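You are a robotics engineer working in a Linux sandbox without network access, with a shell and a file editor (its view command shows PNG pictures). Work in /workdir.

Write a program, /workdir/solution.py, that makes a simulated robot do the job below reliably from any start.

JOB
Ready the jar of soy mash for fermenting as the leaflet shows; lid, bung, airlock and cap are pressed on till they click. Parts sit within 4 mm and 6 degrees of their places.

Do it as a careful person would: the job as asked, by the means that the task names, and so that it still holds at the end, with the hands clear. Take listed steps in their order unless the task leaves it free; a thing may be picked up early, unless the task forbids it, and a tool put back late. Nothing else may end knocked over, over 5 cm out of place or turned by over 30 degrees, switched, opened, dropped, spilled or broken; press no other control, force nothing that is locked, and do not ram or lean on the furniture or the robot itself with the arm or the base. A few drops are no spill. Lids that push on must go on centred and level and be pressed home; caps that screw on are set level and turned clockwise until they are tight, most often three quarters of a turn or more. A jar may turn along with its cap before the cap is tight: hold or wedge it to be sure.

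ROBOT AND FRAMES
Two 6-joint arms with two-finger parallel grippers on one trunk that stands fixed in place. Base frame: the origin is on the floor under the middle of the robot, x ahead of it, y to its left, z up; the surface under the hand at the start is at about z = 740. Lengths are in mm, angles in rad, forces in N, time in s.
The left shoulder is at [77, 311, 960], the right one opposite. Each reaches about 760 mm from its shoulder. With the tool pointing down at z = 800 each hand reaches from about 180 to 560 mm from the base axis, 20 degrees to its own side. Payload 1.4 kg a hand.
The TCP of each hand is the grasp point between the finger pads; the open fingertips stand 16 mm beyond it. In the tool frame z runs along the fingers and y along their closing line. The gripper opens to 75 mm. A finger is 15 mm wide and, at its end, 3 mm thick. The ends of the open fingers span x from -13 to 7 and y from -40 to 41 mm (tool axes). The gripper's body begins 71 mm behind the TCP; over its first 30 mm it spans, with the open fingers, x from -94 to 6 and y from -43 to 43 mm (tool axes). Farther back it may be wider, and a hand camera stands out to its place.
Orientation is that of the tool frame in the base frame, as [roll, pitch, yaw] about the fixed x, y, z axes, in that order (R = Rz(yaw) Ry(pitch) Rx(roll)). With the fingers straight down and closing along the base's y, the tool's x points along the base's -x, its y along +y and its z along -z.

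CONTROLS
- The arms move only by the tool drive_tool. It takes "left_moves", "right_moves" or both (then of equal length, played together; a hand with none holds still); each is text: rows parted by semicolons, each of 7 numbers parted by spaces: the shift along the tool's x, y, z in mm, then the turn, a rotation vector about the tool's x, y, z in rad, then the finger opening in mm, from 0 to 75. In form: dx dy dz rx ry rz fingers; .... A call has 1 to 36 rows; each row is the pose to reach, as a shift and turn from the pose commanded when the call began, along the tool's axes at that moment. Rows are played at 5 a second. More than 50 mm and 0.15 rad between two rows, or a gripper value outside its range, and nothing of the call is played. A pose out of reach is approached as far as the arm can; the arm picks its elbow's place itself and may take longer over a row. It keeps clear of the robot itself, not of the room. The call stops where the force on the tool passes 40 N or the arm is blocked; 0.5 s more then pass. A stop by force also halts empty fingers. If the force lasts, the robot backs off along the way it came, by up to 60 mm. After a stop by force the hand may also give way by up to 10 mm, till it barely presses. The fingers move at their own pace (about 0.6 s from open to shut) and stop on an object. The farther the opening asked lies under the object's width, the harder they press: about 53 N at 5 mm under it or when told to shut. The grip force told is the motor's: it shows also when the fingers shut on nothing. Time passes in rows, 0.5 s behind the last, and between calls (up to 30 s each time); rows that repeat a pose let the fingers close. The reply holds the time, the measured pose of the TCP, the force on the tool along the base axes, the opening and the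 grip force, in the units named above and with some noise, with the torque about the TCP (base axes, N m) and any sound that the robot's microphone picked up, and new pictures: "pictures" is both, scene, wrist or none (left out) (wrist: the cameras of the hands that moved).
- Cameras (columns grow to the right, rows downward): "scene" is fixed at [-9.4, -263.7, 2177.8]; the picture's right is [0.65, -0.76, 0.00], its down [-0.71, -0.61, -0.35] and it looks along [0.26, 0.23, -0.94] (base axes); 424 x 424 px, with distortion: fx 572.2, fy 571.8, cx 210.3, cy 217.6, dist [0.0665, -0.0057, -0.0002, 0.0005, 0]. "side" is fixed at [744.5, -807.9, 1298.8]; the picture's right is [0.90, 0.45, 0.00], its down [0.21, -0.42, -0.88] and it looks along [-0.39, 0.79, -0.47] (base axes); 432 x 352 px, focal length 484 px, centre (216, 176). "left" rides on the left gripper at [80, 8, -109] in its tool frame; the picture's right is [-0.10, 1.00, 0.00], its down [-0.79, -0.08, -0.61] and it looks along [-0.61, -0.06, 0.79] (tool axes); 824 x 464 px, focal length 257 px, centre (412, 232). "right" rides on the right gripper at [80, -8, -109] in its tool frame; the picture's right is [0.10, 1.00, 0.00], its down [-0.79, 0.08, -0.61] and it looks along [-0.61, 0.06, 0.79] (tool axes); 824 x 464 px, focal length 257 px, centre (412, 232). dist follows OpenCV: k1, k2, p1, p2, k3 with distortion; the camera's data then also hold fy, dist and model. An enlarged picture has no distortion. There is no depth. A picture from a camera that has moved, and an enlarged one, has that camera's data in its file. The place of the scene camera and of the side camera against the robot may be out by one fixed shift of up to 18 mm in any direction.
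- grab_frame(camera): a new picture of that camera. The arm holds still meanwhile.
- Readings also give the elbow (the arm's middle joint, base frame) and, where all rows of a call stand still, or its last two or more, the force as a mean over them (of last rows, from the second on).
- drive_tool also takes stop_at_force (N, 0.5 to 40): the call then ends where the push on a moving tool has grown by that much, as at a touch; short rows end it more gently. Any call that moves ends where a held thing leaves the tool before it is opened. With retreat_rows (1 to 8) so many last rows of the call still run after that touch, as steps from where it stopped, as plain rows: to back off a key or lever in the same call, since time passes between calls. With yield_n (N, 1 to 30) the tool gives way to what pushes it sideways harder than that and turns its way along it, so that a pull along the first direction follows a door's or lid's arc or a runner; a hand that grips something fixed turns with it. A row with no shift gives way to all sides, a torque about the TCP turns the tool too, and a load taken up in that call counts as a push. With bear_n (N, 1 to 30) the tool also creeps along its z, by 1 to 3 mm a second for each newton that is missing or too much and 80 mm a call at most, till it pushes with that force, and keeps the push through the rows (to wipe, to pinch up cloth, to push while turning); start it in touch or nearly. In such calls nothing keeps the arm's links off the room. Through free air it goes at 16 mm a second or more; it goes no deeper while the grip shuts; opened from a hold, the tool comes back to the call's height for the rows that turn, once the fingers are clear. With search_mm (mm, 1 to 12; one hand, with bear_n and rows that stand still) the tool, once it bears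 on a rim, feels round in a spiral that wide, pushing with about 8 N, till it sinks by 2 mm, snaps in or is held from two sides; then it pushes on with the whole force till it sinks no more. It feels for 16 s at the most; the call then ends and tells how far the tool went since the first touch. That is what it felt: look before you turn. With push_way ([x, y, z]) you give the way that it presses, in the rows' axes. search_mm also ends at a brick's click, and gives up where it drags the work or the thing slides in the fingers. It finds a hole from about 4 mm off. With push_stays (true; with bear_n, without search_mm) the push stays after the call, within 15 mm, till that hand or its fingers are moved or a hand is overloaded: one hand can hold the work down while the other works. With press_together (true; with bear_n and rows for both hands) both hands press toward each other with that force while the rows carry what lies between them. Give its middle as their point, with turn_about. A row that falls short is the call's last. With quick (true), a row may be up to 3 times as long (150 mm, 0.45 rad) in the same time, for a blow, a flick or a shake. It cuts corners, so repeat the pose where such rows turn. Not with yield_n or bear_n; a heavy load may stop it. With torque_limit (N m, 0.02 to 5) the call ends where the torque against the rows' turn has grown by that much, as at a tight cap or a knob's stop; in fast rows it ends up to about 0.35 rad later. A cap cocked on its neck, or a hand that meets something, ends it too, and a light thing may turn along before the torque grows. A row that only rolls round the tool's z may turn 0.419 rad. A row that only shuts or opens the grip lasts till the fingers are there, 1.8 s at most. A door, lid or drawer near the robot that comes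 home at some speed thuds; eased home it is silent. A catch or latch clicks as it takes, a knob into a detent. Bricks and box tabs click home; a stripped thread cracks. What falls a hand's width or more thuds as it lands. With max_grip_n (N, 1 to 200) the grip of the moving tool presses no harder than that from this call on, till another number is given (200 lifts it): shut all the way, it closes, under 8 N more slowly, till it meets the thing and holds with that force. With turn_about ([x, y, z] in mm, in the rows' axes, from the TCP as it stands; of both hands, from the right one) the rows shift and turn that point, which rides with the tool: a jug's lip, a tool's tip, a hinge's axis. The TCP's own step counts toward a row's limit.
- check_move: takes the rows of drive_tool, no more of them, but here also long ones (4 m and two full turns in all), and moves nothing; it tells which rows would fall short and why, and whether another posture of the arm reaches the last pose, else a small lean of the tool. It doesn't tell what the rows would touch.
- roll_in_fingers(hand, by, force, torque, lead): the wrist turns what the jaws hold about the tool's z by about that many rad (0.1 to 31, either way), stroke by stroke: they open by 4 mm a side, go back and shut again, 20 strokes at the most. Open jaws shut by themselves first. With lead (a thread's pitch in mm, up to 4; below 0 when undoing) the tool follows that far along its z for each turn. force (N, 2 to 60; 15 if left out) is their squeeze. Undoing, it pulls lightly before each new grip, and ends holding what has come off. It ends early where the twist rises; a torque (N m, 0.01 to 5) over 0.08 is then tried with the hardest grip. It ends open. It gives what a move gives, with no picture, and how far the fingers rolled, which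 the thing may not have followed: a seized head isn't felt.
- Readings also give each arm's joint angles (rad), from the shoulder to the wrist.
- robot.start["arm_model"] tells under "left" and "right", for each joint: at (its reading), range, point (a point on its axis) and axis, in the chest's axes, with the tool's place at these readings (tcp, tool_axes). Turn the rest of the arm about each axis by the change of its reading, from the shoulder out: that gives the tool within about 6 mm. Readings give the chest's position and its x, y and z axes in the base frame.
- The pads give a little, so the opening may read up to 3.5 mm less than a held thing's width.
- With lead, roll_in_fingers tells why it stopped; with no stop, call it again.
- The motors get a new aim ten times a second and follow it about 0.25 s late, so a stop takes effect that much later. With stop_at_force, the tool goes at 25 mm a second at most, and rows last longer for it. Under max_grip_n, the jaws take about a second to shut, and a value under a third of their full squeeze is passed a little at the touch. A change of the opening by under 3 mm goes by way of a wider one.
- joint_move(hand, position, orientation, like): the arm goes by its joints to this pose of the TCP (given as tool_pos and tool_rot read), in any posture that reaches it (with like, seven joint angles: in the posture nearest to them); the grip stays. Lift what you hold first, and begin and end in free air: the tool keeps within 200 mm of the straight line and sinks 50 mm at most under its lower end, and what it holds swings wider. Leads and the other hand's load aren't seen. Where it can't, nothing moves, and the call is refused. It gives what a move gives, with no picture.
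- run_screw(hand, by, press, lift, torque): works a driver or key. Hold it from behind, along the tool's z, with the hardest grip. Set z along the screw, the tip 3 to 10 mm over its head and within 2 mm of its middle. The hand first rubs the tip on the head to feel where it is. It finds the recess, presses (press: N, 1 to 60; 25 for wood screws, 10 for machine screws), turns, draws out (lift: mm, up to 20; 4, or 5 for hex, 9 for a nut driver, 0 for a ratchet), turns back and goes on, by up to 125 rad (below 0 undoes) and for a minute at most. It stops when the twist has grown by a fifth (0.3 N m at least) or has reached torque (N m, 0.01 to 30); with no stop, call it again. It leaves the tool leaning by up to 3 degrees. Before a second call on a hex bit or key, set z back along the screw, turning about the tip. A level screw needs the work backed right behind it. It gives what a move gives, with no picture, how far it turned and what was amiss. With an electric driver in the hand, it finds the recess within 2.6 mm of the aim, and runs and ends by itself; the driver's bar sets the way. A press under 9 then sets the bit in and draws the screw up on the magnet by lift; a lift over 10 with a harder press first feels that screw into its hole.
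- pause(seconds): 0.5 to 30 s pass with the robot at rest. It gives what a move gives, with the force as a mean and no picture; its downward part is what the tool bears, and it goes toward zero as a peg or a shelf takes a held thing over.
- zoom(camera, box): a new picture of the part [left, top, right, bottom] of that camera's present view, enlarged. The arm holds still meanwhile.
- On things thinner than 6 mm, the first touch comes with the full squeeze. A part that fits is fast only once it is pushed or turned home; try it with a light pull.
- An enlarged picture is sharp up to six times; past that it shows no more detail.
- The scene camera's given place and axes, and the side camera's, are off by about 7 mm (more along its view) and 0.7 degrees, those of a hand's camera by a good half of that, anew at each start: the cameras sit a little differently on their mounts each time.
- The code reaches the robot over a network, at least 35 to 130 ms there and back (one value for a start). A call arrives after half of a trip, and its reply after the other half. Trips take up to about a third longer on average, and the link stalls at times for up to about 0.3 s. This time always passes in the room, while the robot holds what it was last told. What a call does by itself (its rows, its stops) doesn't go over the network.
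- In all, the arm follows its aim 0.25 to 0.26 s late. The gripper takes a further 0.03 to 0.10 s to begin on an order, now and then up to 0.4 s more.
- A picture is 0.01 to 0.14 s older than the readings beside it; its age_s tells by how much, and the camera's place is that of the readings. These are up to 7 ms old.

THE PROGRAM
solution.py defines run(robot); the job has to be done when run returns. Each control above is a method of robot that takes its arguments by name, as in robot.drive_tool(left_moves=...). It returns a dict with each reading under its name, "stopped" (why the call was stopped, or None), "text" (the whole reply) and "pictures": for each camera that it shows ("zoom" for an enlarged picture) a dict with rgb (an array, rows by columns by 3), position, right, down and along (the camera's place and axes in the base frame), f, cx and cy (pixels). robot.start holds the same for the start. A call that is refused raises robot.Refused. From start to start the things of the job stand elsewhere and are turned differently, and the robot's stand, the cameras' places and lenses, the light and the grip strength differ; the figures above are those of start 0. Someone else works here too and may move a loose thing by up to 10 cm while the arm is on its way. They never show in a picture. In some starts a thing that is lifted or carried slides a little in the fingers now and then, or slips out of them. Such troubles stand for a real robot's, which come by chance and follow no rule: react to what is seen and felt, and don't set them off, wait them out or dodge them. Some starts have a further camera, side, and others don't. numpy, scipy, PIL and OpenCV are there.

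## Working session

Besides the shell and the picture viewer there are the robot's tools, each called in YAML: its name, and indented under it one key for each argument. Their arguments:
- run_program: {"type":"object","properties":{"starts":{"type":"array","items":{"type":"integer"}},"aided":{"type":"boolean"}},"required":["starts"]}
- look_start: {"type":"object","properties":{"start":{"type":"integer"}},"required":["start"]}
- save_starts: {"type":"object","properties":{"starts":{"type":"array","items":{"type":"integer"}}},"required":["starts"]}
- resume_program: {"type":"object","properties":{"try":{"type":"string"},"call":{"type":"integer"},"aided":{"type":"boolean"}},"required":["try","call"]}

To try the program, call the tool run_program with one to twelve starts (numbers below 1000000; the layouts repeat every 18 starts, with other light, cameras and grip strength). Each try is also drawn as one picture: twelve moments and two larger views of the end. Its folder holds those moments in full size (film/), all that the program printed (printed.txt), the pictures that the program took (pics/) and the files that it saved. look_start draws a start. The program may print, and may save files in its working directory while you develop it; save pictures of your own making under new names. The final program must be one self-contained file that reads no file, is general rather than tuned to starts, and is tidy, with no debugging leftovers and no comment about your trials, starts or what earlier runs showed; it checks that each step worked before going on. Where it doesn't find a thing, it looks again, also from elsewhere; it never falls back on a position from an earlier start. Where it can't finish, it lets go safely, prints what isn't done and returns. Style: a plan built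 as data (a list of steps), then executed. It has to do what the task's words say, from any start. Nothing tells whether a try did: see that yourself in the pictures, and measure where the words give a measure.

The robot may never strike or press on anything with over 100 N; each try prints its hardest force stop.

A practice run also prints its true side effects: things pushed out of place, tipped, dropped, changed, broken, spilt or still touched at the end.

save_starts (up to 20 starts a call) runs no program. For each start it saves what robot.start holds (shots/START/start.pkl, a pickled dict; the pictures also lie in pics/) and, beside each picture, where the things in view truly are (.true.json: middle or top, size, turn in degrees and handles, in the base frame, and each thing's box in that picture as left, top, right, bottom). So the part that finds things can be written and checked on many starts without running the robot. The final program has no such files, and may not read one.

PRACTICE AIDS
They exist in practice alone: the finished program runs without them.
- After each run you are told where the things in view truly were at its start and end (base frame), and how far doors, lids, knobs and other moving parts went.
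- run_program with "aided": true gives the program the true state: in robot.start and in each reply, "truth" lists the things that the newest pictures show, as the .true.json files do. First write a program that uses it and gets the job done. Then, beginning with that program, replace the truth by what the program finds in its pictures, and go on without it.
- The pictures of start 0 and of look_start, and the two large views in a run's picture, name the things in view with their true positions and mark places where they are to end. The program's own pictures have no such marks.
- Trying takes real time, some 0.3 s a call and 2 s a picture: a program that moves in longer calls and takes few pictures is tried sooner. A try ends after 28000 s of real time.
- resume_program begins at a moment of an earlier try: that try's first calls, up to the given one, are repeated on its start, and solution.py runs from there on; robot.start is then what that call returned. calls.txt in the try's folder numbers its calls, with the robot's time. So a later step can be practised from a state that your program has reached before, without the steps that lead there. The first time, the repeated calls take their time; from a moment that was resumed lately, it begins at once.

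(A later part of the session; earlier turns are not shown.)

```bash
cd /workdir && cat src/00* src/10_geometry.py src/20_vision.py
```

```text
"""Readies the jar of soy mash for fermenting, part by part, as its leaflet shows.

Every part is a body of revolution, so its pose is measured by fitting its outline to a picture.
The same sightings calibrate arms and cameras. Lengths are in mm, angles in rad, forces in N.
"""
import itertools
from dataclasses import dataclass

import cv2
import numpy as np
from scipy.linalg import block_diag
from scipy.ndimage import gaussian_filter1d
from scipy.spatial.transform import Rotation

UP = np.array([0.0, 0.0, 1.0])
DEGREE = np.pi / 180
TABLE = 740.0


class Setback(Exception):
    """An attempt at a step did not work out."""


# ---------------------------------------------------------------------------------- geometry

def length(vector):
    return np.linalg.norm(vector, axis=-1)


def unit(vector):
    return vector / np.maximum(length(vector), 1e-12)[..., None]


def skew(v):
    return np.array([[0, -v[2], v[1]], [v[2], 0, -v[0]], [-v[1], v[0], 0]])


def turn(vector):
    """The rotation matrix of a rotation vector."""
    return cv2.Rodrigues(np.array(vector, float))[0]


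def turn_vector(matrix):
    return Rotation.from_matrix(matrix).as_rotvec()


def angle_about(axis, start, end):
    return np.arctan2(axis @ skew(start) @ end, start @ end - (start @ axis) * (end @ axis))


def swing(start, end):
    """The rotation vector of the shortest turn from one direction to another."""
    normal = skew(start) @ end
    if length(normal) < 1e-9:
        return np.zeros(3) if start @ end > 0 else np.pi * unit(np.cross(start, [0.6, 0.8, 0.0]))
    return unit(normal) * np.arctan2(length(normal), start @ end)


def heading(angle):
    return np.stack([np.cos(angle), np.sin(angle), 0.0 * angle], -1)


class Pose:
    """A rigid frame. A part's frame has its origin at its foot and its z along its axis."""

    def __init__(self, position, rotation=np.eye(3)):
        self.position = np.array(position, float)
        self.rotation = rotation

    @staticmethod
    def along(position, axis):
        return Pose(position, turn(swing(UP, axis)))

    @property
    def axis(self):
        return self.rotation[:, 2]

    @property
    def tilt(self):
        return length(swing(UP, self.axis))

    def __mul__(self, other):
        return Pose(self.outward(other.position), self.rotation @ other.rotation)

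    def inverse(self):
        return Pose(-self.position @ self.rotation, self.rotation.T)

    def outward(self, points):
        return np.asarray(points) @ self.rotation.T + self.position

    def inward(self, points):
        return (points - self.position) @ self.rotation

    def at(self, height):
        return self.position + height * self.axis

    def moved(self, shift, spin=(0, 0, 0)):
        return Pose(self.position + shift, turn(spin) @ self.rotation)

    def step_to(self, other):
        """The shift and the rotation vector that lead to another pose."""
        return np.r_[other.position - self.position, turn_vector(other.rotation @ self.rotation.T)]

    def carried(self, start, end):
        """This pose, moved along with a part that goes from one pose to another without spinning."""
        rotation = turn(swing(start.axis, end.axis))
        return Pose(end.position + rotation @ (self.position - start.position), rotation @ self.rotation)

    def toward(self, other, share):
        step = share * self.step_to(other)
        return self.moved(step[:3], step[3:])


def tool_rotation(azimuth, pitch):
    """The tool pointing down, then raised by pitch toward the azimuth; its jaws close level."""
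    return turn(azimuth * UP) @ turn([0, -pitch, 0]) @ np.diag([-1.0, 1.0, -1.0])


class Chain:
    """The kinematics of one arm, as the robot describes them."""

    JOINTS = [0, 1, 3, 4, 5, 6]
    WEIGHTS = np.array([1, 1, 1, 200, 200, 200.0])

    def __init__(self, start, side):
        model = start["arm_model"][side]
        chest = np.array(start["chest position"])
        self.rest = np.array(model["at"])[self.JOINTS]
        self.limits = np.array(model["range"])[self.JOINTS].T
        self.points = np.array(model["point"])[self.JOINTS] + chest
        self.axes = unit(np.array(model["axis"])[self.JOINTS])
        self.tool = Pose(model["tcp"] + chest, Rotation.from_matrix(np.transpose(model["tool_axes"])).as_matrix())

    def forward(self, joints):
        """The tool's pose and its Jacobian."""
        rotation, shift = np.eye(3), np.zeros(3)
        axes, points = np.empty((6, 3)), np.empty((6, 3))
        for i, angle in enumerate(joints - self.rest):
            axes[i], points[i] = rotation @ self.axes[i], rotation @ self.points[i] + shift
            rotation = rotation @ turn(self.axes[i] * angle)
            shift = points[i] - rotation @ self.points[i]
        tool = Pose(shift, rotation) * self.tool
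        return tool, np.vstack([np.cross(axes, tool.position - points).T, axes.T])

    def inverse(self, goal, joints):
        """The joint angles nearest to a tool pose, and by how much they miss it."""
        for _ in range(40):
            tool, jacobian = self.forward(joints)
            miss = tool.step_to(goal) * self.WEIGHTS
            jacobian = jacobian * self.WEIGHTS[:, None]
            step = np.linalg.solve(jacobian.T @ jacobian + 30 * np.eye(6), jacobian.T @ miss)
            moved = np.clip(joints + step * min(1, 0.4 / max(abs(step).max(), 1e-9)), *self.limits)
            if abs(moved - joints).max() < 2e-5:
                break
            joints = moved
        return joints, length(miss)

    def solve(self, goal):
        """The joint angles for a tool pose with the elbow up, in closed form; None if it is out of reach."""
        (waist, hinge, _, _, yaw, roll), points = self.axes, self.points
        wrist = points[5] + roll * ((points[4] - points[5]) @ roll)
        target = goal.outward(self.tool.inward(wrist)) - points[0]
        swivel = angle_about(waist, wrist - points[0], target)
        back = turn(-swivel * waist)
        rotation = back @ goal.rotation @ self.tool.rotation.T
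        pointing = rotation @ roll
        across = unit(skew(hinge) @ pointing) * np.sign(yaw @ skew(hinge) @ roll)
        pitch = angle_about(hinge, yaw, across)
        pitched = turn(pitch * hinge)
        upper, fore = points[2] - points[1], points[3] - points[2]
        span = back @ target + points[0] - pitched @ (wrist - points[3]) - points[1]
        cosine = (span @ span - upper @ upper - fore @ fore) / (2 * length(upper) * length(fore))
        if abs(cosine) > 1:
            return None
        elbow = np.arccos(cosine) - angle_about(hinge, upper, fore)
        shoulder = angle_about(hinge, upper + turn(elbow * hinge) @ fore, span)
        joints = self.rest + [swivel, shoulder, elbow, pitch - shoulder - elbow,
                              angle_about(across, pitched @ roll, pointing), angle_about(pointing, across, rotation @ yaw)]
        return (joints + np.pi) % (2 * np.pi) - np.pi

    def spare(self, joints):
        """How far each joint is from its limits; the elbow must stay somewhat bent."""
        return np.minimum(joints - self.limits[0] - [0, 0, 0.45, 0, 0, 0], self.limits[1] - joints)
# ---------------------------------------------------------------------------------- shapes and pictures

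class Shape:
    """A body of revolution, given by closed outlines of (radius, height), each counter-clockwise."""

    CELL, AROUND = 0.25, 30

    def __init__(self, *outlines):
        self.outlines = [np.array(outline, float) for outline in outlines]
        self.corners = np.vstack(self.outlines)
        self.radius, self.height = self.corners.max(0)
        self.middle = (self.corners[:, 1].min() + self.height) / 2
        self.size = np.hypot(self.radius, self.height - self.middle)
        empty = np.ones((np.array([self.height + 2 * self.AROUND, self.radius + self.AROUND]) / self.CELL).astype(int), np.uint8)
        for outline in self.outlines:
            cv2.fillPoly(empty, [np.round((outline + [0, self.AROUND]) / self.CELL * 16).astype(np.int32)], 0, shift=4)
        outside, inside = (cv2.distanceTransform(mask, cv2.DIST_L2, 5) for mask in (empty, 1 - empty))
        self.distances = (outside - inside + 1 - empty) * self.CELL
        rows, columns = np.nonzero(1 - empty)
        chosen = np.searchsorted(np.cumsum(columns), np.linspace(0.01, 0.99, 70) * columns.sum())
        self.filling = (columns[chosen, None] * self.CELL * heading(np.arange(70) * 2.4)
                        + (rows[chosen, None] * self.CELL - self.AROUND) * UP)
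        self.skin = np.vstack([radius * heading(np.arange(16) * np.pi / 8) + height * UP for radius, height in self.corners])

    def distance(self, points):
        """How far points in the body's frame lie outside it; right up to AROUND."""
        column = np.minimum(np.hypot(points[..., 0], points[..., 1]) / self.CELL + 0.5, self.distances.shape[1] - 1)
        row = np.clip((points[..., 2] + self.AROUND) / self.CELL + 0.5, 0, self.distances.shape[0] - 1)
        return self.distances[row.astype(int), column.astype(int)]

    def lowest(self, pose):
        """The body's lowest point."""
        downhill = unit(pose.axis[2] * pose.axis - UP)
        points = pose.position + self.corners @ np.array([downhill, pose.axis])
        return points[points[:, 2].argmin()]

    def hides(self, eye, points):
        """Which points this body hides from an eye; all in the body's frame."""
        way, to_middle = unit(eye - points), self.middle * UP - points
        nearest = (to_middle * way).sum(1)
        near = (length(to_middle - way * nearest[:, None]) < self.size) & (nearest > -self.size)
        first = np.maximum(nearest[near] - self.size, 0.8)
        along = first[:, None] + (nearest[near] + self.size - first)[:, None] * np.linspace(0, 1, 70) ** 1.6
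        near[near] = (self.distance(points[near, None] + way[near, None] * along[..., None]) < -0.1).any(1)
        return near

    def edges(self, eye, spacing):
        """Points on the edges that an eye sees, their directions, and whether they are contours or mere creases."""
        eye_radius, eye_angle = np.hypot(eye[0], eye[1]), np.arctan2(eye[1], eye[0])
        found = []
        for outline in self.outlines:
            sides = np.roll(outline, -1, 0) - outline
            normals = unit(sides[:, ::-1] * [1, -1])
            for i, (radius, height) in enumerate(outline):
                if radius == 0:
                    continue
                angle = np.linspace(0, 2 * np.pi, max(16, int(2 * np.pi * radius / spacing)), endpoint=False)
                to_eye = np.c_[eye_radius * np.cos(angle - eye_angle) - radius, np.full_like(angle, eye[2] - height)]
                before, after = to_eye @ normals[i - 1] > 0, to_eye @ normals[i] > 0
                cos, sin, zero = np.cos(angle), np.sin(angle), 0 * angle
                circle = np.c_[radius * cos, radius * sin, height + zero, -sin, cos, zero, before ^ after]
                found.append(circle[before | after])
                if normals[i, 0] < 0.2 or length(sides[i]) < 1.9:
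                    continue
                grazing = (radius - normals[i, 1] / normals[i, 0] * (eye[2] - height)) / max(eye_radius, 1e-6)
                if abs(grazing) < 0.98:
                    count = max(1, int(length(sides[i]) / spacing))
                    line = outline[i] + (np.arange(count)[:, None] + 0.5) / count * sides[i]
                    for angle in eye_angle + np.arccos(grazing) * np.array([1, -1]):
                        plane = np.array([heading(angle), UP])
                        found.append(np.c_[line @ plane, np.tile(unit(sides[i]) @ plane, (count, 1)), np.ones(count)])
        found = np.vstack(found)
        found = found[~self.hides(eye, found[:, :3])]
        return found[:, :3], found[:, 3:6], found[:, 6] > 0


class Box:
    """A block about its frame's origin."""

    def __init__(self, *sides):
        self.half = np.array(sides) / 2
        self.size = length(self.half)

    def distance(self, points):
        beyond = abs(points) - self.half
        return length(np.maximum(beyond, 0)) + np.minimum(beyond.max(-1), 0)


class Fingers:
    """The two fingers at some opening, as wedges in the tool's frame."""

    FACES = np.array([[1, 0, 0], [0, 0, 1], [0, 0, -1], [-1, 0, 1.1], [0, -1, 0], [0, 1, 0.3]])

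    def __init__(self, opening):
        self.opening = opening

    def section(self, side, back):
        """The four corners of one finger's cross-section, so far back from its tip."""
        return np.array([[x, side * (self.opening / 2 + y), 16 - back]
                         for x in (6, -2 - 0.95 * back) for y in (0, 3 + 0.27 * back)])

    def hides(self, eye, points):
        """Which points lie behind a finger, or close enough to it to be confused with its edge."""
        bounds = np.array([7.5, 17.5, 80, 21.5, 1 - self.opening / 2, 9.3 + self.opening / 2])
        hidden = np.zeros(len(points), bool)
        for mirror in ([1, 1, 1], [1, -1, 1]):
            faces = self.FACES * mirror
            rate = (points - eye) @ faces.T
            share = (bounds - faces @ eye) / np.where(rate == 0, 1e-9, rate)
            hidden |= np.where(rate < 0, share, 0).max(1) < np.where(rate >= 0, share, 1).min(1).clip(max=1)
        return hidden


class View:
    """A picture with its camera's best known pose, and the (body, pose) pairs that may hide things in it."""

    def __init__(self, picture, rig, posture=None):
        self.rgb = np.asarray(picture["rgb"])
        self.size = np.array(self.rgb.shape[1::-1])
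        self.focal = picture["f"]
        self.centre = np.array([picture["cx"], picture["cy"]]) - 0.5
        self.rig, self.posture = rig, posture
        self.values, self.spread = np.zeros(6), rig.UNSTEADINESS
        self.pose = rig.camera(posture)[0]
        self.screens = []

    def project(self, points):
        local = self.pose.inward(points)
        depth = np.maximum(local[..., 2], 1e-3)
        return local[..., :2] / depth[..., None] * self.focal + self.centre, depth

    def ray(self, pixels):
        """The directions of pixels, scaled to a depth of one."""
        flat = (np.asarray(pixels) - self.centre) / self.focal
        return np.concatenate([flat, np.ones_like(flat[..., :1])], -1) @ self.pose.rotation.T

    def at_height(self, pixels, height):
        ray = self.ray(pixels)
        return self.pose.position + ray * ((height - self.pose.position[2]) / ray[..., 2])[..., None]

    def grain(self, point):
        """The size of a pixel at a point."""
        return max(self.project(point)[1], 30) / self.focal

    def sample(self, pixels):
        grid = pixels.reshape(len(pixels), -1, 2).astype(np.float32)
        colours = cv2.remap(self.rgb, grid, None, cv2.INTER_LINEAR, borderMode=cv2.BORDER_REPLICATE)
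        return colours.reshape(pixels.shape[:-1] + (3,)).astype(np.float32)

    def shows(self, points):
        pixels, depth = self.project(points)
        shown = (pixels > 3).all(1) & (pixels < self.size - 4).all(1) & (depth > 20)
        for body, pose in self.screens:
            shown[shown] = ~body.hides(pose.inward(self.pose.position), pose.inward(points[shown]))
        return shown

    def edges(self, shape, pose, spacing):
        """A body's edges in this picture: their points, pixels, normals and weights."""
        step = max(spacing * self.grain(pose.at(shape.middle)), shape.radius / 25)
        points, tangents, contour = shape.edges(pose.inward(self.pose.position), step)
        points = pose.outward(points)
        shown = self.shows(points)
        points, tangents = points[shown], tangents[shown] @ pose.rotation.T
        pixels, depth = self.project(points)
        along = self.project(points + 0.1 * tangents)[0] - pixels
        weights = np.minimum(length(along) * depth / (0.1 * self.focal), 1) * np.where(contour[shown], 1, 0.3)
        return points, pixels, unit(along)[:, ::-1] * [-1, 1], weights

    def nearest_edges(self, pixels, normals, reach):
        """How far along each normal the picture's most likely edge lies, and how clear that is (0 to 1)."""
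        pace = max(0.5, reach / 12)
        across = np.arange(-int(reach / pace) - 4, int(reach / pace) + 5) * pace
        along = np.linspace(-1, 1, 5)[:, None] * max(2, reach / 4) * (normals[:, None, ::-1] * [1, -1])
        profiles = self.sample((pixels[:, None] + across[:, None] * normals[:, None])[:, :, None] + along[:, None])
        blur = max(0.9 / pace, 1.0)
        contrast = length(gaussian_filter1d(profiles.mean(2), blur, axis=1, order=1)) * blur * 2.5
        left, peak, right = contrast[:, :-2], contrast[:, 1:-1], contrast[:, 2:]
        offsets = across[1:-1] + pace * np.clip(0.5 * (left - right) / np.minimum(left - 2 * peak + right, -1e-6), -0.5, 0.5)
        clarity = ((peak >= left) & (peak > right) & (abs(offsets) <= reach)) * peak ** 2 / (peak ** 2 + 20 ** 2)
        best = np.arange(len(pixels)), np.argmax(clarity * np.sqrt(peak) * np.exp(-1.4 * (offsets / reach) ** 2), 1)
        return offsets[best], clarity[best]


@dataclass
class Match:
    """A body's pose as one picture shows it, its covariance (shift, turn), and the share of its edges that agree."""

    pose: Pose
    covariance: np.ndarray
    quality: float


NO_MATCH = Match(Pose(np.zeros(3)), np.eye(6), 0.0)


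def misfit(pose, other):
    """The shift and the swing of the axis that lead from one pose of a part to another."""
    return np.r_[other.position - pose.position, swing(pose.axis, other.axis)]


def fit_edges(view, shape, start, tilt):
    """Refines a body's pose until its edges lie on those of the picture."""
    pose, grain = start, view.grain(start.at(shape.middle))
    widest = np.clip(0.05 * shape.size / grain + 1 / grain, 4, 20)
    for reach in (*np.geomspace(widest, 2.5, 5), 2.5):
        points, pixels, normals, weights = view.edges(shape, pose, 3)
        if weights.sum() < 8:
            return NO_MATCH
        offsets, clarity = view.nearest_edges(pixels, normals, reach)
        middle = pose.at(shape.middle)
        slant = (normals * (pixels - view.centre)).sum(1) / view.focal
        gradient = (np.c_[normals, -slant] * (view.focal / view.project(points)[1])[:, None]) @ view.pose.rotation.T
        jacobian = np.c_[gradient, np.cross(points - middle, gradient)]
        prior = np.diag(np.r_[[20.0] * 3, [tilt] * 3] ** -2) * (reach / 3) ** 2
        pull, step = np.r_[start.at(shape.middle) - middle, swing(pose.axis, start.axis)], np.zeros(6)
        for scale in np.array([2, 1.4, 1, 1]) * reach / 3:
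            trust = weights * clarity / (1 + ((offsets - jacobian @ step) / scale) ** 2) ** 2
            normal = jacobian.T @ (jacobian * trust[:, None])
            step = np.linalg.solve(normal + prior, jacobian.T @ (trust * offsets) + prior @ pull)
        axis = turn(step[3:]) @ pose.axis
        pose = Pose.along(middle + step[:3] - shape.middle * axis, axis)
    agree = (abs(offsets - jacobian @ step) < 1.1) * np.minimum(clarity / 0.15, 1)
    independent = normal / 0.4 ** 2 * min(1, 15 / max(trust.sum(), 1e-6))
    to_foot = np.block([[np.eye(3), skew(shape.middle * axis)], [np.zeros((3, 3)), np.eye(3)]])
    covariance = to_foot @ np.linalg.inv(independent + np.diag(np.r_[[50.0] * 3, [1.0] * 3] ** -2)) @ to_foot.T
    mistaken_size = (middle - view.pose.position) * (0.4 * grain + 0.1) / shape.radius
    covariance[:3, :3] += np.outer(mistaken_size, mistaken_size)
    return Match(pose, covariance, weights @ agree / (weights.sum() + 3))


def slide_outlines(view, shape, poses, radius, likeness=None):
    """Slides each pose's outline over the picture, up to a radius; gives (score, best place) for each.

    A likeness map, if given, tells for each pixel how well its colour suits the body.
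    """
    middle = poses[0].at(shape.middle)
    grain = view.grain(middle)
    shrink = min(1.0, 45 * grain / max(shape.size, 22))
    room = int(radius / grain * shrink) + 1
    half = int(2.2 * shape.size / grain * shrink) + room + 2
    corner = view.project(middle)[0] * shrink - half
    smooth = cv2.GaussianBlur(view.rgb, (0, 0), 0.45 / shrink) if shrink < 0.8 else view.rgb

    def cut(picture):
        return cv2.warpAffine(picture, np.c_[np.eye(2) * shrink, -corner], (2 * half + 1,) * 2, borderMode=cv2.BORDER_REPLICATE)

    def windows(pixels):
        cells = np.clip(np.round(pixels * shrink - corner).astype(int) - room, 0, 2 * (half - room))
        return [np.s_[y:y + 2 * room + 1, x:x + 2 * room + 1] for x, y in cells]

    patch = cv2.GaussianBlur(cut(smooth).astype(np.float32), (0, 0), 0.9)
    suits = None if likeness is None else cut(likeness)
    dx, dy = cv2.Sobel(patch, -1, 1, 0) / 8, cv2.Sobel(patch, -1, 0, 1) / 8
    xx, yy, xy = (dx * dx).sum(2), (dy * dy).sum(2), (dx * dy).sum(2)
    cosines, sines = (cv2.GaussianBlur(part / (xx + yy + 4 ** 2), (0, 0), 0.8) for part in (xx - yy, 2 * xy))
    results = []
    for pose in poses:
        _, pixels, normals, weights = view.edges(shape, pose, 2.5 / shrink)
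        score = np.zeros((2 * room + 1,) * 2, np.float32)
        for window, (nx, ny), weight in zip(windows(pixels), normals.tolist(), weights.tolist()):
            score += weight * (nx * nx - ny * ny) * cosines[window] + weight * 2 * nx * ny * sines[window]
        if suits is not None:
            score *= np.mean([suits[window] for window in windows(view.project(pose.outward(shape.filling))[0])], 0)
        shift = np.array(np.unravel_index(score.argmax(), score.shape)[::-1]) - room
        pixel, depth = view.project(pose.at(shape.middle))
        place = view.pose.position + view.ray(pixel + shift / shrink) * depth
        results.append((score.max() / (weights.sum() + 8), pose.moved(place - pose.at(shape.middle))))
    return results


def leanings(shape, pose, angle, count=8):
    """A pose leant by an angle toward all sides, about the body's middle."""
    axes = [pose.rotation @ (heading(side) * np.sin(angle) + UP * np.cos(angle))
            for side in np.linspace(0, 2 * np.pi, count, endpoint=False)]
    return [Pose.along(pose.at(shape.middle) - shape.middle * axis, axis) for axis in axes]


def find_shape(view, shape, guess, radius, tilt):
    """Looks for a body within a radius and a tilt of a guess."""
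    outward = guess.at(shape.middle) - view.pose.position
    depths = int(min(radius / length(outward), 0.16) / 0.04)
    poses = [guess]
    for ring in range(1, int(tilt / (7 * DEGREE)) + 1):
        poses += leanings(shape, guess, ring * 8 * DEGREE, 6 * ring)
    poses = [pose.moved(outward * 0.04 * k) for pose in poses for k in sorted(range(-depths, depths + 1), key=abs)]
    ranked = sorted(slide_outlines(view, shape, poses, radius), key=lambda result: -result[0])
    matches = [fit_edges(view, shape, pose, max(tilt, 2 * DEGREE)) for _, pose in ranked[:3]]
    return max(matches, key=lambda match: match.quality)


def find_fingertips(view, tool, opening):
    """By how much the camera must shift to see the fingertips where the picture has them, or None."""
    shade = np.log(view.rgb.mean(2, dtype=np.float32) + 20)
    normal, moment = np.zeros((3, 3)), np.zeros(3)
    for side in (1, -1):
        corners = tool.outward(np.vstack([Fingers(opening).section(side, back) for back in (0, 9, 20)]))
        pixels, tip = view.project(corners)[0], corners[:2].mean(0)
        rim = int(1.2 / view.grain(tip)) + 1
        low, high = (pixels[:8].min(0) - rim).astype(int), (pixels[:8].max(0) + rim).astype(int)
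        inside = np.zeros((high - low)[::-1], np.uint8)
        cv2.fillConvexPoly(inside, np.round(cv2.convexHull((pixels - low).astype(np.float32)) * 16).astype(np.int32), 1, shift=4)
        disc = cv2.getStructuringElement(cv2.MORPH_ELLIPSE, (2 * rim + 1,) * 2)
        within, around = inside - cv2.erode(inside, disc), cv2.dilate(inside, disc) - inside
        contrast = cv2.matchTemplate(shade, (around / around.sum() - within / within.sum()).astype(np.float32), cv2.TM_CCORR)
        rows, columns = np.indices(contrast.shape)
        contrast[np.hypot(columns - low[0], rows - low[1]) * view.grain(tip) > 12] = 0
        _, best, _, place = cv2.minMaxLoc(contrast)
        if best < 0.3:
            return None
        ray = unit(view.ray(view.project(tip)[0] + place - low))
        across = np.eye(3) - np.outer(ray, ray)
        normal, moment = normal + across, moment + across @ (tip - view.pose.position)
    shift = np.linalg.solve(normal, moment)
    return shift if length(shift) < 20 else Nonecat: 'src/00*': No such file or directory
```

```bash
cd /workdir && cat src/25_shapes.py src/30_cameras.py src/35_world.py
```

```text
# ---------------------------------------------------------------------------------- the things and the plan

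def tube(inner, outer, low, high):
    return [(inner, low), (outer, low), (outer, high), (inner, high)]


@dataclass
class Colour:
    """A colour against the table's: the logarithms of red to green, blue to green and brightness."""

    mean: tuple
    spread: tuple

    def likeness(self, tints):
        return (1 / (1 + (((tints - np.float32(self.mean)) / np.float32(self.spread)) ** 2).sum(-1) ** 2))


@dataclass
class Site:
    """Where the fingers take a part: at a height on its axis, or so far aside of it; and how wide it is there."""

    height: float
    width: float
    aside: float = 0.0


@dataclass(eq=False)
class Thing:
    """A thing on the table; rests lists the tilts, in degrees, at which it can lie there."""

    name: str
    shape: Shape
    colour: Colour
    sites: tuple = ()
    rests: tuple = (0,)
    clear: bool = False


@dataclass
class Step:
    """Puts a part on the axis of its base. The heights are those of the part's foot over the base's foot."""

    part: Thing
    base: Thing
    entry: float  # where it could first touch
    seat: float  # where it is home
    slide: float = 0.0  # how far above its seat it may be let go
    clicks: bool = False


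CLOTH = Colour((0, 0, -0.05), (0.06, 0.06, 0.6))
WOOD = Colour((0.19, -0.14, 0.15), (0.14, 0.12, 0.4))
WHITE = Colour((0.14, 0.08, 0.3), (0.09, 0.09, 0.35))
BROWN = Colour((0.5, -0.35, -0.6), (0.3, 0.25, 0.5))
GREY = Colour((0.155, 0.025, -0.03), (0.07, 0.06, 0.3))

JAR = Thing("jar", Shape(tube(53.2, 54, 63, 73), tube(0, 49.7, 4.5, 67.5)), Colour((0.38, -0.13, -0.4), (0.3, 0.25, 0.5)))
GLASS = Shape([(0, 0), (54, 0), (54, 100.5), (46.5, 100.5), (46.5, 120), (43, 120), (43, 67.5), (0, 67.5)])
SLEEVE = Thing("sleeve", Shape(tube(2.8, 8, 10, 75.5)), Colour((0.1, 0.05, 0.1), (0.15, 0.12, 0.6)))
SLEEVE_OFFSET = 79.2
LOW_POST = Thing("low post", Shape(tube(5, 12, 0, 20)), BROWN)
HIGH_POST = Thing("high post", Shape(tube(3, 10, 0, 40)), BROWN)
PLATE = Thing("pressing plate", Shape([(0, 0), (39.5, 0), (41.5, 2), (41.5, 5), (6, 5), (6, 46), (5, 47), (0, 47)]),
              WHITE, (Site(39, 12),))
WEIGHTS = [Thing(name, Shape([(6.9, 0), (27, 0), (27, 16), (7.9, 16), (6.9, 15)]), GREY, (Site(15, 54),))
           for name in ("first weight", "second weight")]
RING = Thing("sealing ring", Shape([(49, 0), (53.8, 0), (53.8, 9), (48, 9), (48, 1)]),
             Colour((0.75, -0.53, -0.4), (0.3, 0.22, 0.5)), (Site(11.5, 6, 51), Site(11.5, 6, -51)))
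LID = Thing("lid", Shape([(10.3, 10), (47.5, 10), (47.5, 0), (52.5, 0), (52.5, 14), (25, 14), (25, 30), (11.1, 30), (10.3, 29.2)]),
            WHITE, (Site(25, 50),))
BUNG = Thing("bung", Shape([(4.9, 0), (9.2, 0), (10, 0.8), (10, 11), (15, 11), (15, 22), (5.5, 22), (4.9, 21.4)]),
             Colour((0.14, 0.08, -1.4), (0.15, 0.15, 0.7)), (Site(21.5, 30), Site(17, 30)), (0, 90, 180))
AIRLOCK = Thing("airlock", Shape([(0, 0), (3.35, 0), (4.55, 1.2), (4.55, 20.6), (17, 20.6), (17, 66), (14, 66), (14, 24), (0, 24)]),
                Colour((0.07, 0.09, -0.08), (0.09, 0.07, 0.35)), (Site(50, 34), Site(42, 34)), (0, 90, 180), clear=True)
FLOAT = Thing("float", Shape([(0, 0), (11, 0), (11, 27), (10, 28), (0, 28)]),
              Colour((-0.55, -0.4, -0.1), (0.38, 0.25, 0.6)), (Site(25, 22), Site(17, 22)), (0, 90))
CAP = Thing("cap", Shape([(0, 10), (17.5, 10), (17.5, 0), (21, 0), (21, 13), (20, 14), (0, 14)]),
            Colour((1.15, -0.08, -0.9), (0.55, 0.25, 0.7)), (Site(11.5, 42), Site(7, 42)), (0, 90, 180))
THERMOMETER = Thing("thermometer", Shape([(0, 0), (1, 0), (2.5, 3.5), (2.5, 54), (15, 54), (16, 55), (16, 66.2), (15, 67.2), (0, 67.2)]),
                    Colour((0.14, 0.05, -0.1), (0.09, 0.1, 0.9)), (Site(60.5, 32), Site(40, 5), Site(28, 5)), (90, 180))

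PLAN = [
    Step(PLATE, JAR, entry=120, seat=67.5, slide=6),
    Step(WEIGHTS[0], PLATE, entry=47, seat=5, slide=28),
    Step(WEIGHTS[1], PLATE, entry=47, seat=21, slide=16),
    Step(RING, JAR, entry=120, seat=100.5, slide=19),
    Step(LID, JAR, entry=120, seat=110, clicks=True),
    Step(BUNG, LID, entry=30, seat=19, clicks=True),
    Step(AIRLOCK, BUNG, entry=22, seat=1.4, clicks=True),
    Step(FLOAT, AIRLOCK, entry=66, seat=26, slide=30),
    Step(CAP, AIRLOCK, entry=66, seat=56, clicks=True),
    Step(THERMOMETER, SLEEVE, entry=75.5, seat=21.5, slide=36),
]
# ---------------------------------------------------------------------------------- calibration

def stated_pose(picture):
    axes = np.transpose([picture["right"], picture["down"], picture["along"]])
    return Pose(picture["position"], Rotation.from_matrix(axes).as_matrix())


class FixedRig:
    """A fixed camera. Its unknowns are a shift and a turn against its stated pose."""

    UNSTEADINESS = np.r_[[0.3] * 3, [0.02 * DEGREE] * 3]

    def __init__(self, picture):
        self.stated = stated_pose(picture)
        self.usual = np.zeros(6)
        self.spread = np.r_[[12.0] * 3, [0.6 * DEGREE] * 3]
        self.values = self.usual.copy()

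    def camera(self, _posture):
        """The camera's true pose, and how that changes with the unknowns."""
        return self.stated.moved(self.values[:3], self.values[3:]), np.eye(6)


class ArmRig:
    """An arm with its camera. Its unknowns are each joint's zero, sag and play, and the camera's seat.

    A posture is a pair: the joint angles as read, and the way (+1 or -1) that each joint moved last.
    """

    UNSTEADINESS = np.r_[[0.7] * 3, [0.25 * DEGREE] * 3]

    def __init__(self, start, side):
        self.chain = Chain(start, side)
        tool = Pose(start[side + "_tool_pos"], Rotation.from_euler("xyz", start[side + "_tool_rot"]).as_matrix())
        self.rough_seat = tool.inverse() * stated_pose(start["pictures"][side])
        zero, zero_spread = np.zeros(6), np.array([0.5, 0.4, 0.4, 2.2, 2.2, 2.2]) * DEGREE
        sag, sag_spread = np.array([0, 1.2, 1.2, 2, 2, 0]) * 1e-5, np.array([0.01, 0.6, 0.6, 2, 2, 0.01]) * 1e-5
        play, play_spread = np.array([2, 0, 0, 0, 0, 0]) * 1e-3, np.array([1, 0.5, 0.5, 1, 1.5, 1.5]) * 1e-3
        self.usual = np.r_[zero, sag, play, np.zeros(6)]
        self.spread = np.r_[zero_spread, sag_spread, play_spread, [0.5] * 3, [0.3 * DEGREE] * 3]
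        self.values = self.usual.copy()

    @property
    def seat(self):
        return Pose(self.values[18:21], turn(self.values[21:])) * self.rough_seat

    def errors(self, joints, ways):
        """The matrix that takes zeros, sags and plays to what the joints truly have beyond their readings."""
        levers = -self.chain.forward(joints)[1][2]
        return np.hstack([np.eye(6), np.diag(levers), -np.diag(ways)])

    def true_joints(self, joints, ways):
        return joints + self.errors(joints, ways) @ self.values[:18]

    def read_joints(self, true_joints, ways):
        guess = true_joints - self.values[:6]
        return true_joints - self.errors(guess, ways) @ self.values[:18]

    def camera(self, posture):
        """The camera's true pose, and how that changes with the unknowns."""
        errors = self.errors(*posture)
        tool, jacobian = self.chain.forward(posture[0] + errors @ self.values[:18])
        camera = tool * self.seat
        effect = np.hstack([jacobian @ errors, np.kron(np.eye(2), tool.rotation)])
        effect[:3] -= skew(camera.position - tool.position) @ effect[3:]
        return camera, effect
class Landmark:
    """A body at rest, with what was believed of its pose before any picture measured it."""

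    def __init__(self, pose, sideways=20.0, height=5.0, tilt=0.3):
        self.pose = self.belief = pose
        self.spread = np.array([sideways, sideways, height, tilt, tilt, tilt])


class Calibration:
    """Estimates the rigs' unknowns, each picture's own error and the landmarks' poses from all sightings."""

    def __init__(self, rigs):
        self.rigs, self.landmarks, self.sightings = rigs, [], {}
        self.adjust()

    @staticmethod
    def sensitivity(camera, effect, landmark):
        """How a landmark's pose before a camera changes with the rig's, the picture's and its own unknowns."""
        lever = np.eye(6)
        lever[:3, 3:] = -skew(landmark.pose.position - camera.position)
        return np.hstack([-lever @ effect, -lever, np.eye(6)])

    def uncertainty(self, view, landmark):
        """The covariance of a landmark's pose as the camera of a view would see it."""
        owners = view.rig, view, landmark
        covariance = np.diag(np.concatenate([owner.spread for owner in owners]) ** 2)
        known = np.concatenate([[owner in self.slots] * len(owner.spread) for owner in owners])
        columns = np.concatenate([self.slots[owner] for owner in owners if owner in self.slots])
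        covariance[np.ix_(known, known)] = self.covariance[np.ix_(columns, columns)]
        jacobian = self.sensitivity(*view.rig.camera(view.posture), landmark)
        return jacobian @ covariance @ jacobian.T

    def surprise(self, view, landmark, match):
        """The squared distance of a match from a landmark, in standard deviations."""
        error = misfit(landmark.pose, match.pose)
        return error @ np.linalg.solve(self.uncertainty(view, landmark) + match.covariance, error)

    def add(self, view, landmark, match):
        if landmark not in self.landmarks:
            self.landmarks.append(landmark)
        to_camera = np.kron(np.eye(2), view.pose.rotation.T)
        whitening = np.linalg.inv(np.linalg.cholesky(to_camera @ match.covariance @ to_camera.T))
        self.sightings.setdefault(view, []).append((landmark, view.pose.inverse() * match.pose, whitening))

    def adjust(self):
        """Three Gauss-Newton steps, the later ones distrusting sightings that do not fit."""
        owners = [*self.rigs, *self.sightings, *self.landmarks]
        ends = np.cumsum([len(owner.spread) for owner in owners])
        self.slots = {owner: np.arange(end - len(owner.spread), end) for owner, end in zip(owners, ends)}
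        spread = np.concatenate([owner.spread for owner in owners])
        for leniency in (1e4, 50.0, 20.0):
            pull = ([rig.usual - rig.values for rig in self.rigs] + [-view.values for view in self.sightings]
                    + [misfit(mark.pose, mark.belief) for mark in self.landmarks])
            normal, gradient = np.eye(len(spread)), np.concatenate(pull) / spread
            for view, sightings in self.sightings.items():
                camera, effect = view.rig.camera(view.posture)
                camera = camera.moved(view.values[:3], view.values[3:])
                to_camera = np.kron(np.eye(2), camera.rotation.T)
                for landmark, seen, whitening in sightings:
                    columns = np.concatenate([self.slots[owner] for owner in (view.rig, view, landmark)])
                    error = whitening @ to_camera @ misfit(landmark.pose, camera * seen)
                    jacobian = whitening @ to_camera @ self.sensitivity(camera, effect, landmark) * spread[columns]
                    trust = 1 / (1 + error @ error / leniency)
                    normal[np.ix_(columns, columns)] += trust * jacobian.T @ jacobian
                    gradient[columns] += trust * jacobian.T @ error
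            step = np.linalg.solve(normal, gradient) * spread
            for owner in [*self.rigs, *self.sightings]:
                owner.values = owner.values + step[self.slots[owner]]
            for landmark in self.landmarks:
                landmark.pose = landmark.pose.moved(*step[self.slots[landmark]].reshape(2, 3))
        self.covariance = np.linalg.inv(normal) * np.outer(spread, spread)
        for view in self.sightings:
            view.pose = view.rig.camera(view.posture)[0].moved(view.values[:3], view.values[3:])
```

```bash
cd /workdir && cat src/40_survey.py src/50_arm.py
```

```text
# ---------------------------------------------------------------------------------- the table from above

WORK_AREA = np.array([[170, -640], [780, -640], [780, 580], [300, 580]], float)
BOARD_TOP = TABLE + 10


def take_overview(robot, rig):
    """One sharp picture of the work area, pieced together from enlargements by the scene camera."""
    frame = View(robot.start["pictures"]["scene"], rig)
    corners = np.vstack([np.c_[WORK_AREA, np.full(4, TABLE + height)] for height in (0, 80)])
    outline = cv2.convexHull(np.clip(frame.project(corners)[0], 0, frame.size).astype(np.float32))
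    low, high = outline.min((0, 1)), outline.max((0, 1))
    scale = frame.grain(corners.mean(0)) / 0.8
    tile = frame.size / scale
    counts = np.maximum(np.ceil((high - low - 0.06 * tile) / (0.94 * tile)).astype(int), 1)
    centre = (frame.centre + 0.5 - low) * scale
    mosaic = np.zeros((*((high - low) * scale).astype(int)[::-1], 3), np.uint8)
    for cell in itertools.product(*map(range, counts)):
        middle = (low + high) / 2 + (cell - (counts - 1) / 2) * 0.94 * tile
        first = np.clip(middle - tile / 2, 0, frame.size - tile)
        square = (first + np.array([[0, 0], [1, 0], [1, 1], [0, 1]]) * tile).astype(np.float32)
        if cv2.intersectConvexConvex(outline, square)[0] < 0.03 * tile.prod():
            continue
        piece = robot.zoom(camera="scene", box=[round(float(v)) for v in (*first, *(first + tile))])["pictures"]["zoom"]
        seen = frame.rgb[int(first[1]):int(first[1] + tile[1]), int(first[0]):int(first[0] + tile[0])]
        shrunk = cv2.resize(piece["rgb"], seen.shape[1::-1], interpolation=cv2.INTER_AREA)
        gain = 0.8 * np.median((seen + 1.0) / (shrunk + 1.0), (0, 1))
        ratio = frame.focal * scale / piece["f"]
        shift = centre - 0.5 - ratio * (np.array([piece["cx"], piece["cy"]]) - 0.5)
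        cv2.warpAffine(cv2.transform(piece["rgb"], np.diag(gain)), np.c_[np.eye(2) * ratio, shift], mosaic.shape[1::-1],
                       mosaic, cv2.INTER_CUBIC, cv2.BORDER_TRANSPARENT)
    return View({"rgb": mosaic, "f": frame.focal * scale, "cx": centre[0], "cy": centre[1]}, rig)


def resting(shape, place, axis, floor):
    """The pose of a body with its middle over a place and its lowest point at a height."""
    pose = Pose.along(place - shape.middle * axis, axis)
    return pose.moved(UP * (floor - shape.lowest(pose)[2]))


def rest_axes(tilts, count=12):
    """The directions that a thing's axis can have at these tilts."""
    return [heading(side) * np.sin(tilt * DEGREE) + UP * np.cos(tilt * DEGREE)
            for tilt in tilts for side in np.linspace(0, 2 * np.pi, count if tilt % 180 else 1, endpoint=False)]


def largest_patches(mask, least):
    """The pixels of each connected patch that has at least so many, largest first."""
    _, labels, stats, _ = cv2.connectedComponentsWithStats(mask.astype(np.uint8))
    order = 1 + np.argsort(-stats[1:, cv2.CC_STAT_AREA])
    return [np.argwhere(labels == label)[:, ::-1] for label in order if stats[label, cv2.CC_STAT_AREA] >= least]


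class Survey:
    """Searches an overview for things by colour and outline. What is found is struck from the search."""

    def __init__(self, view):
        self.view = view
        logs = np.log(cv2.GaussianBlur(view.rgb, (0, 0), 1).astype(np.float32) + 5)
        self.tints = np.dstack([logs[..., 0] - logs[..., 1], logs[..., 2] - logs[..., 1], logs[..., 1]])
        self.free = np.zeros(view.rgb.shape[:2], np.float32)
        self.paint(view.project(np.c_[WORK_AREA, np.full(4, TABLE)])[0], 1)
        self.grain = view.grain(np.r_[WORK_AREA.mean(0), TABLE])
        samples = self.tints[::8, ::8][self.free[::8, ::8] > 0]
        cloth = np.percentile(samples, [25, 50, 50], axis=0).diagonal()
        for _ in range(12):
            cloth = np.average(samples, 0, np.exp(-0.5 * length((samples - cloth) / [0.05, 0.05, 0.4]) ** 2))
        self.tints -= cloth
        self.ground = np.maximum(CLOTH.likeness(self.tints), WOOD.likeness(self.tints))
        table = np.vstack(largest_patches(self.thick(CLOTH.likeness(self.tints) * self.free > 0.7, 15), 20000 / self.grain ** 2))
        self.free[:] = 0
        self.paint(table, 1)

    def paint(self, pixels, value):
        cv2.fillConvexPoly(self.free, cv2.convexHull(np.round(pixels).astype(np.int32)), value)

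    def thick(self, mask, width):
        """The parts of a mask that are at least so many mm wide."""
        radius = width / 2 / self.grain
        core = cv2.distanceTransform(mask.astype(np.uint8), cv2.DIST_L2, 5) > radius
        return cv2.distanceTransform((~core).astype(np.uint8), cv2.DIST_L2, 5) <= radius + 1

    def strike(self, shape, pose):
        """Takes the place of a body from the search; a ring leaves its middle free."""
        pixels = self.view.project(pose.outward(shape.skin))[0].reshape(-1, 16, 2)
        for i in range(16):
            self.paint(pixels[:, [i - 1, i]].reshape(-1, 2), 0)

    def boards(self):
        """The wooden boards, as (box, pose) pairs."""
        wood = self.thick(~self.thick(WOOD.likeness(self.tints) * self.free < 0.4, 9), 16)
        boards = []
        for pixels in largest_patches(wood, 20000 / self.grain ** 2):
            middle, sides, angle = cv2.minAreaRect(self.view.at_height(pixels, BOARD_TOP)[:, :2].astype(np.float32))
            if min(sides) > 120 and middle[0] < 680:
                boards.append((Box(*sides, 20), Pose([*middle, TABLE], turn(angle * DEGREE * UP))))
        return boards

    def leaflet(self):
        """The leaflet that leans back behind the jar, as a list of at most one (box, pose) pair."""
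        paper = self.thick(~self.thick(WHITE.likeness(self.tints) * self.free < 0.4, 4), 7)
        for pixels in largest_patches(paper, 8000 / self.grain ** 2):
            points = self.view.at_height(pixels, TABLE)
            front = np.percentile(points[:, 0], 1)
            if front > 520 and np.ptp(points[:, 1]) > 200:
                self.paint(pixels, 0)
                across = points[points[:, 0] < front + 40, 1]
                foot = Pose([front, (across.min() + across.max()) / 2, TABLE], turn([0, 15 * DEGREE, 0]))
                return [(Box(10, np.ptp(across), 280), foot * Pose([5, 0, 140]))]
        return []

    def likely_places(self, shape, likeness, count):
        """The pixels around which most of a colour lies, in a patch of a body's size with bare ground about it."""
        def blur(picture, reach):
            return cv2.GaussianBlur(cv2.resize(picture, None, fx=0.25, fy=0.25, interpolation=cv2.INTER_AREA),
                                    (0, 0), reach / self.grain / 4)

        score = blur(likeness, 0.75 * shape.radius) * blur(self.ground, 1.5 * shape.size) ** 2
        peaks = np.argwhere((score == cv2.dilate(score, np.ones((7, 7), np.uint8))) & (score > 0.002))
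        return 4 * peaks[np.argsort(-score[tuple(peaks.T)])[:count], ::-1] + 1.5

    def mean_at(self, picture, pixels):
        columns, rows = np.clip(np.round(pixels), 0, self.view.size - 1).astype(int).T
        return picture[rows, columns].mean()

    def best_match(self, shape, likeness, ranked):
        """Refines the most promising poses, and keeps the one whose edges and colour agree best."""
        best, most = NO_MATCH, 0.15
        for _, pose in sorted(ranked, key=lambda result: -result[0])[:5]:
            match = fit_edges(self.view, shape, pose, 0.2)
            if match.quality < 0.4:
                continue
            inside = self.view.project(match.pose.outward(shape.filling))[0]
            _, rim, normals, _ = self.view.edges(shape, match.pose, 3)
            open_ground = np.maximum(*(self.mean_at(self.ground, rim + side * normals) for side in (4, -4)))
            merit = match.quality * np.sqrt(self.mean_at(likeness, inside) * open_ground) * (1.15 if match.pose.tilt < 0.5 else 1)
            if merit > most:
                best, most = match, merit
        return best

    def search(self, shape, colour, tilts, floor=TABLE + 5):
        """Finds a body that rests at one of the tilts; with no colour given, any but the ground's will do."""
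        likeness = (1 - self.ground) * (colour.likeness(self.tints) if colour else 1)
        likeness *= self.free * np.where(self.thick(likeness > 0.2, 2.7 * shape.radius), 0.1, 1)
        ranked = []
        for pixel in self.likely_places(shape, likeness, 6):
            place = self.view.at_height(pixel, floor + min(shape.middle, 1.2 * shape.radius))
            poses = [resting(shape, place, axis, floor) for axis in rest_axes(tilts, int(shape.size))]
            ranked += slide_outlines(self.view, shape, poses, 0.8 * shape.size, likeness)
        return self.best_match(shape, likeness, ranked)

    def search_sleeve(self, jar):
        """Finds the sleeve on its circle round the jar."""
        likeness = SLEEVE.colour.likeness(self.tints) * np.maximum(self.free, 0.5)
        poses = [Pose(jar.position + SLEEVE_OFFSET * heading(side)) for side in np.arange(60) * 6 * DEGREE]
        ranked = [slide_outlines(self.view, SLEEVE.shape, [pose], 4, likeness)[0] for pose in poses]
        return self.best_match(SLEEVE.shape, likeness, ranked)
# ---------------------------------------------------------------------------------- arms

class Arm:
    """Moves one arm to true tool poses, making up for its calibration and its joints' friction."""

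    STIFFNESS = np.array([80, 80, 80, 10, 10, 10]) * 1000.0
    FRICTION = np.array([4.5, 14, 10, 9, 7, 6]) * 1e-3

    def __init__(self, robot, side):
        self.robot, self.side = robot, side
        self.rig = ArmRig(robot.start, side)
        self.chain = self.rig.chain
        self.ways = np.ones(6)
        self.kicks = np.tile(1.4 * self.FRICTION, (2, 1))
        self.opening = 75.0
        self.clicks = 0
        self.read(robot.start)
        self.command = self.reading
        self.read(robot.joint_move(hand=side, position=list(robot.start[side + "_tool_pos"]),
                                   orientation=list(robot.start[side + "_tool_rot"]),
                                   like=list(robot.start[side + "_joint angles"])))

    def read(self, reply):
        rotation = Rotation.from_euler("xyz", reply[self.side + "_tool_rot"]).as_matrix()
        self.reading = Pose(reply[self.side + "_tool_pos"], rotation)
        coarse = np.array(reply[self.side + "_joint angles"])[Chain.JOINTS]
        self.joints = self.chain.inverse(self.reading, coarse)[0]
        self.width = reply[self.side + "_gripper_width"]
        self.force = np.array(reply[self.side + "_wrist_force"])
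        self.clicks += "click" in reply["text"]

    @property
    def true_joints(self):
        return self.rig.true_joints(self.joints, self.ways)

    @property
    def tool(self):
        return self.chain.forward(self.true_joints)[0]

    def send(self, aims, **options):
        """Plays the motors' aims, one a row, with rows put between those too far apart."""
        poses, commands = [], [self.chain.forward(aim)[0] for aim in aims]
        for before, after in zip([self.command] + commands, commands):
            step = before.step_to(after)
            count = int(max(length(step[:3]) / 48, length(step[3:]) / 0.14)) + 1
            poses += [before.toward(after, i / count) for i in range(1, count)] + [after]
        for first in range(0, len(poses), 36):
            batch = poses[first:first + 36]
            steps = [self.command.inverse() * pose for pose in batch]
            rows = [np.r_[step.position, turn_vector(step.rotation), self.opening] for step in steps]
            text = "; ".join(" ".join(f"{number:.5f}" for number in row) for row in rows)
            reply = self.robot.drive_tool(**{self.side + "_moves": text}, **options)
            self.read(reply)
            self.command = self.reading if reply["stopped"] else batch[-1]
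            if reply["stopped"]:
                raise Setback(f"the {self.side} arm {reply['stopped']}")

    def follow(self, path):
        """Leads the joints through true angles, each aimed past its goal by its friction while it moves."""
        last, aims, lead = self.true_joints, [], np.zeros(6)
        for joints in path:
            moving = abs(joints - last) > 3e-3
            self.ways = np.where(moving, np.sign(joints - last), self.ways)
            last, lead = np.where(moving, joints, last), np.where(moving, self.ways * self.FRICTION, lead)
            aims.append(self.rig.read_joints(joints, self.ways) + lead)
        self.send(aims + [aims[-1], aims[-1] - lead])

    def solve(self, goal, near=None):
        """The true joint angles for a tool pose, or None if it lies beyond comfortable reach."""
        joints, miss = self.chain.inverse(goal, self.chain.posture_for(goal) if near is None else near)
        spare = np.minimum(joints - self.chain.limits[0], self.chain.limits[1] - joints)
        return joints if miss < 0.5 and spare.min() > 0.1 and spare[2] > 0.3 else None

    def travel(self, goal, pace=35.0):
        """Goes to a pose by the joints, easing in and out."""
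        start, end = self.true_joints, self.chain.inverse(goal, self.chain.posture_for(goal))[0]
        distance = length(self.tool.step_to(goal) * [1, 1, 1, 300, 300, 300])
        shares = np.linspace(0, 1, int(1.5 * distance / pace) + 4)[1:]
        self.follow([start + (end - start) * share ** 2 * (3 - 2 * share) for share in shares])

    def glide(self, goal, pace=8.0):
        """Goes to a pose along a straight line."""
        tool, joints, path = self.tool, self.true_joints, []
        distance = length(tool.step_to(goal) * [1, 1, 1, 200, 200, 200])
        for share in np.linspace(0, 1, int(distance / pace) + 2)[1:]:
            joints = self.chain.inverse(tool.toward(goal, share), joints)[0]
            path.append(joints)
        self.follow(path)

    def jacobian_at(self, point):
        """The Jacobian of a point that rides with the tool."""
        tool, jacobian = self.chain.forward(self.true_joints)
        jacobian[:3] -= skew(tool.rotation @ point) @ jacobian[3:]
        return jacobian

    def settle(self, goal, point=np.zeros(3), tolerance=0.4):
        """Brings a point of the tool onto its goal, sideways exactly. The wrist alone makes the last steps."""
        for _ in range(16):
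            miss = (self.tool * Pose(point)).step_to(goal * Pose(point))
            jacobian = self.jacobian_at(point)
            step = np.zeros(6)
            if length(miss[:2]) > 3 or length(miss[3:5]) > 1.2 * DEGREE:
                step = np.linalg.solve(jacobian, miss)
            elif length(miss[:2]) > tolerance or abs(miss[2]) > 1.5:
                step[[1, 3, 4]] = np.linalg.lstsq(jacobian[:3, [1, 3, 4]], miss[:3], rcond=0.05)[0]
                step *= abs(step) * length(jacobian[:3].T) > [0, 1.2, 0, 0.6 * tolerance, 0.6 * tolerance, 0]
            if not step.any():
                return
            self.kick(step)

    def kick(self, step):
        """Moves sticking joints a little, by a short pulse whose size is learnt."""
        before, which = self.joints, ((step > 0).astype(int), np.arange(6))
        self.send([before + step + np.sign(step) * self.kicks[which]] + [before + step] * 2)
        gone = self.joints - before
        self.ways = np.where(abs(gone) > 4e-3, np.sign(gone), self.ways)
        short = np.clip((step - gone) * np.sign(step), -0.005, 0.005)
        self.kicks[which] = np.clip(self.kicks[which] + short, 0, 4 * self.FRICTION)

    def dip(self, depth):
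        """Lowers the tool by the shoulder alone, while the other joints stick."""
        angle = depth / -self.jacobian_at(np.zeros(3))[2, 1] + self.FRICTION[1]
        shares = np.linspace(0, 1, int(depth / 2) + 4)[1:]
        self.ways[1] = 1
        self.send([self.joints + np.eye(6)[1] * angle * share for share in shares])

    def set_fingers(self, opening, **options):
        self.opening = float(np.clip(opening, 0, 75))
        self.send([self.joints] * 2, **options)
```

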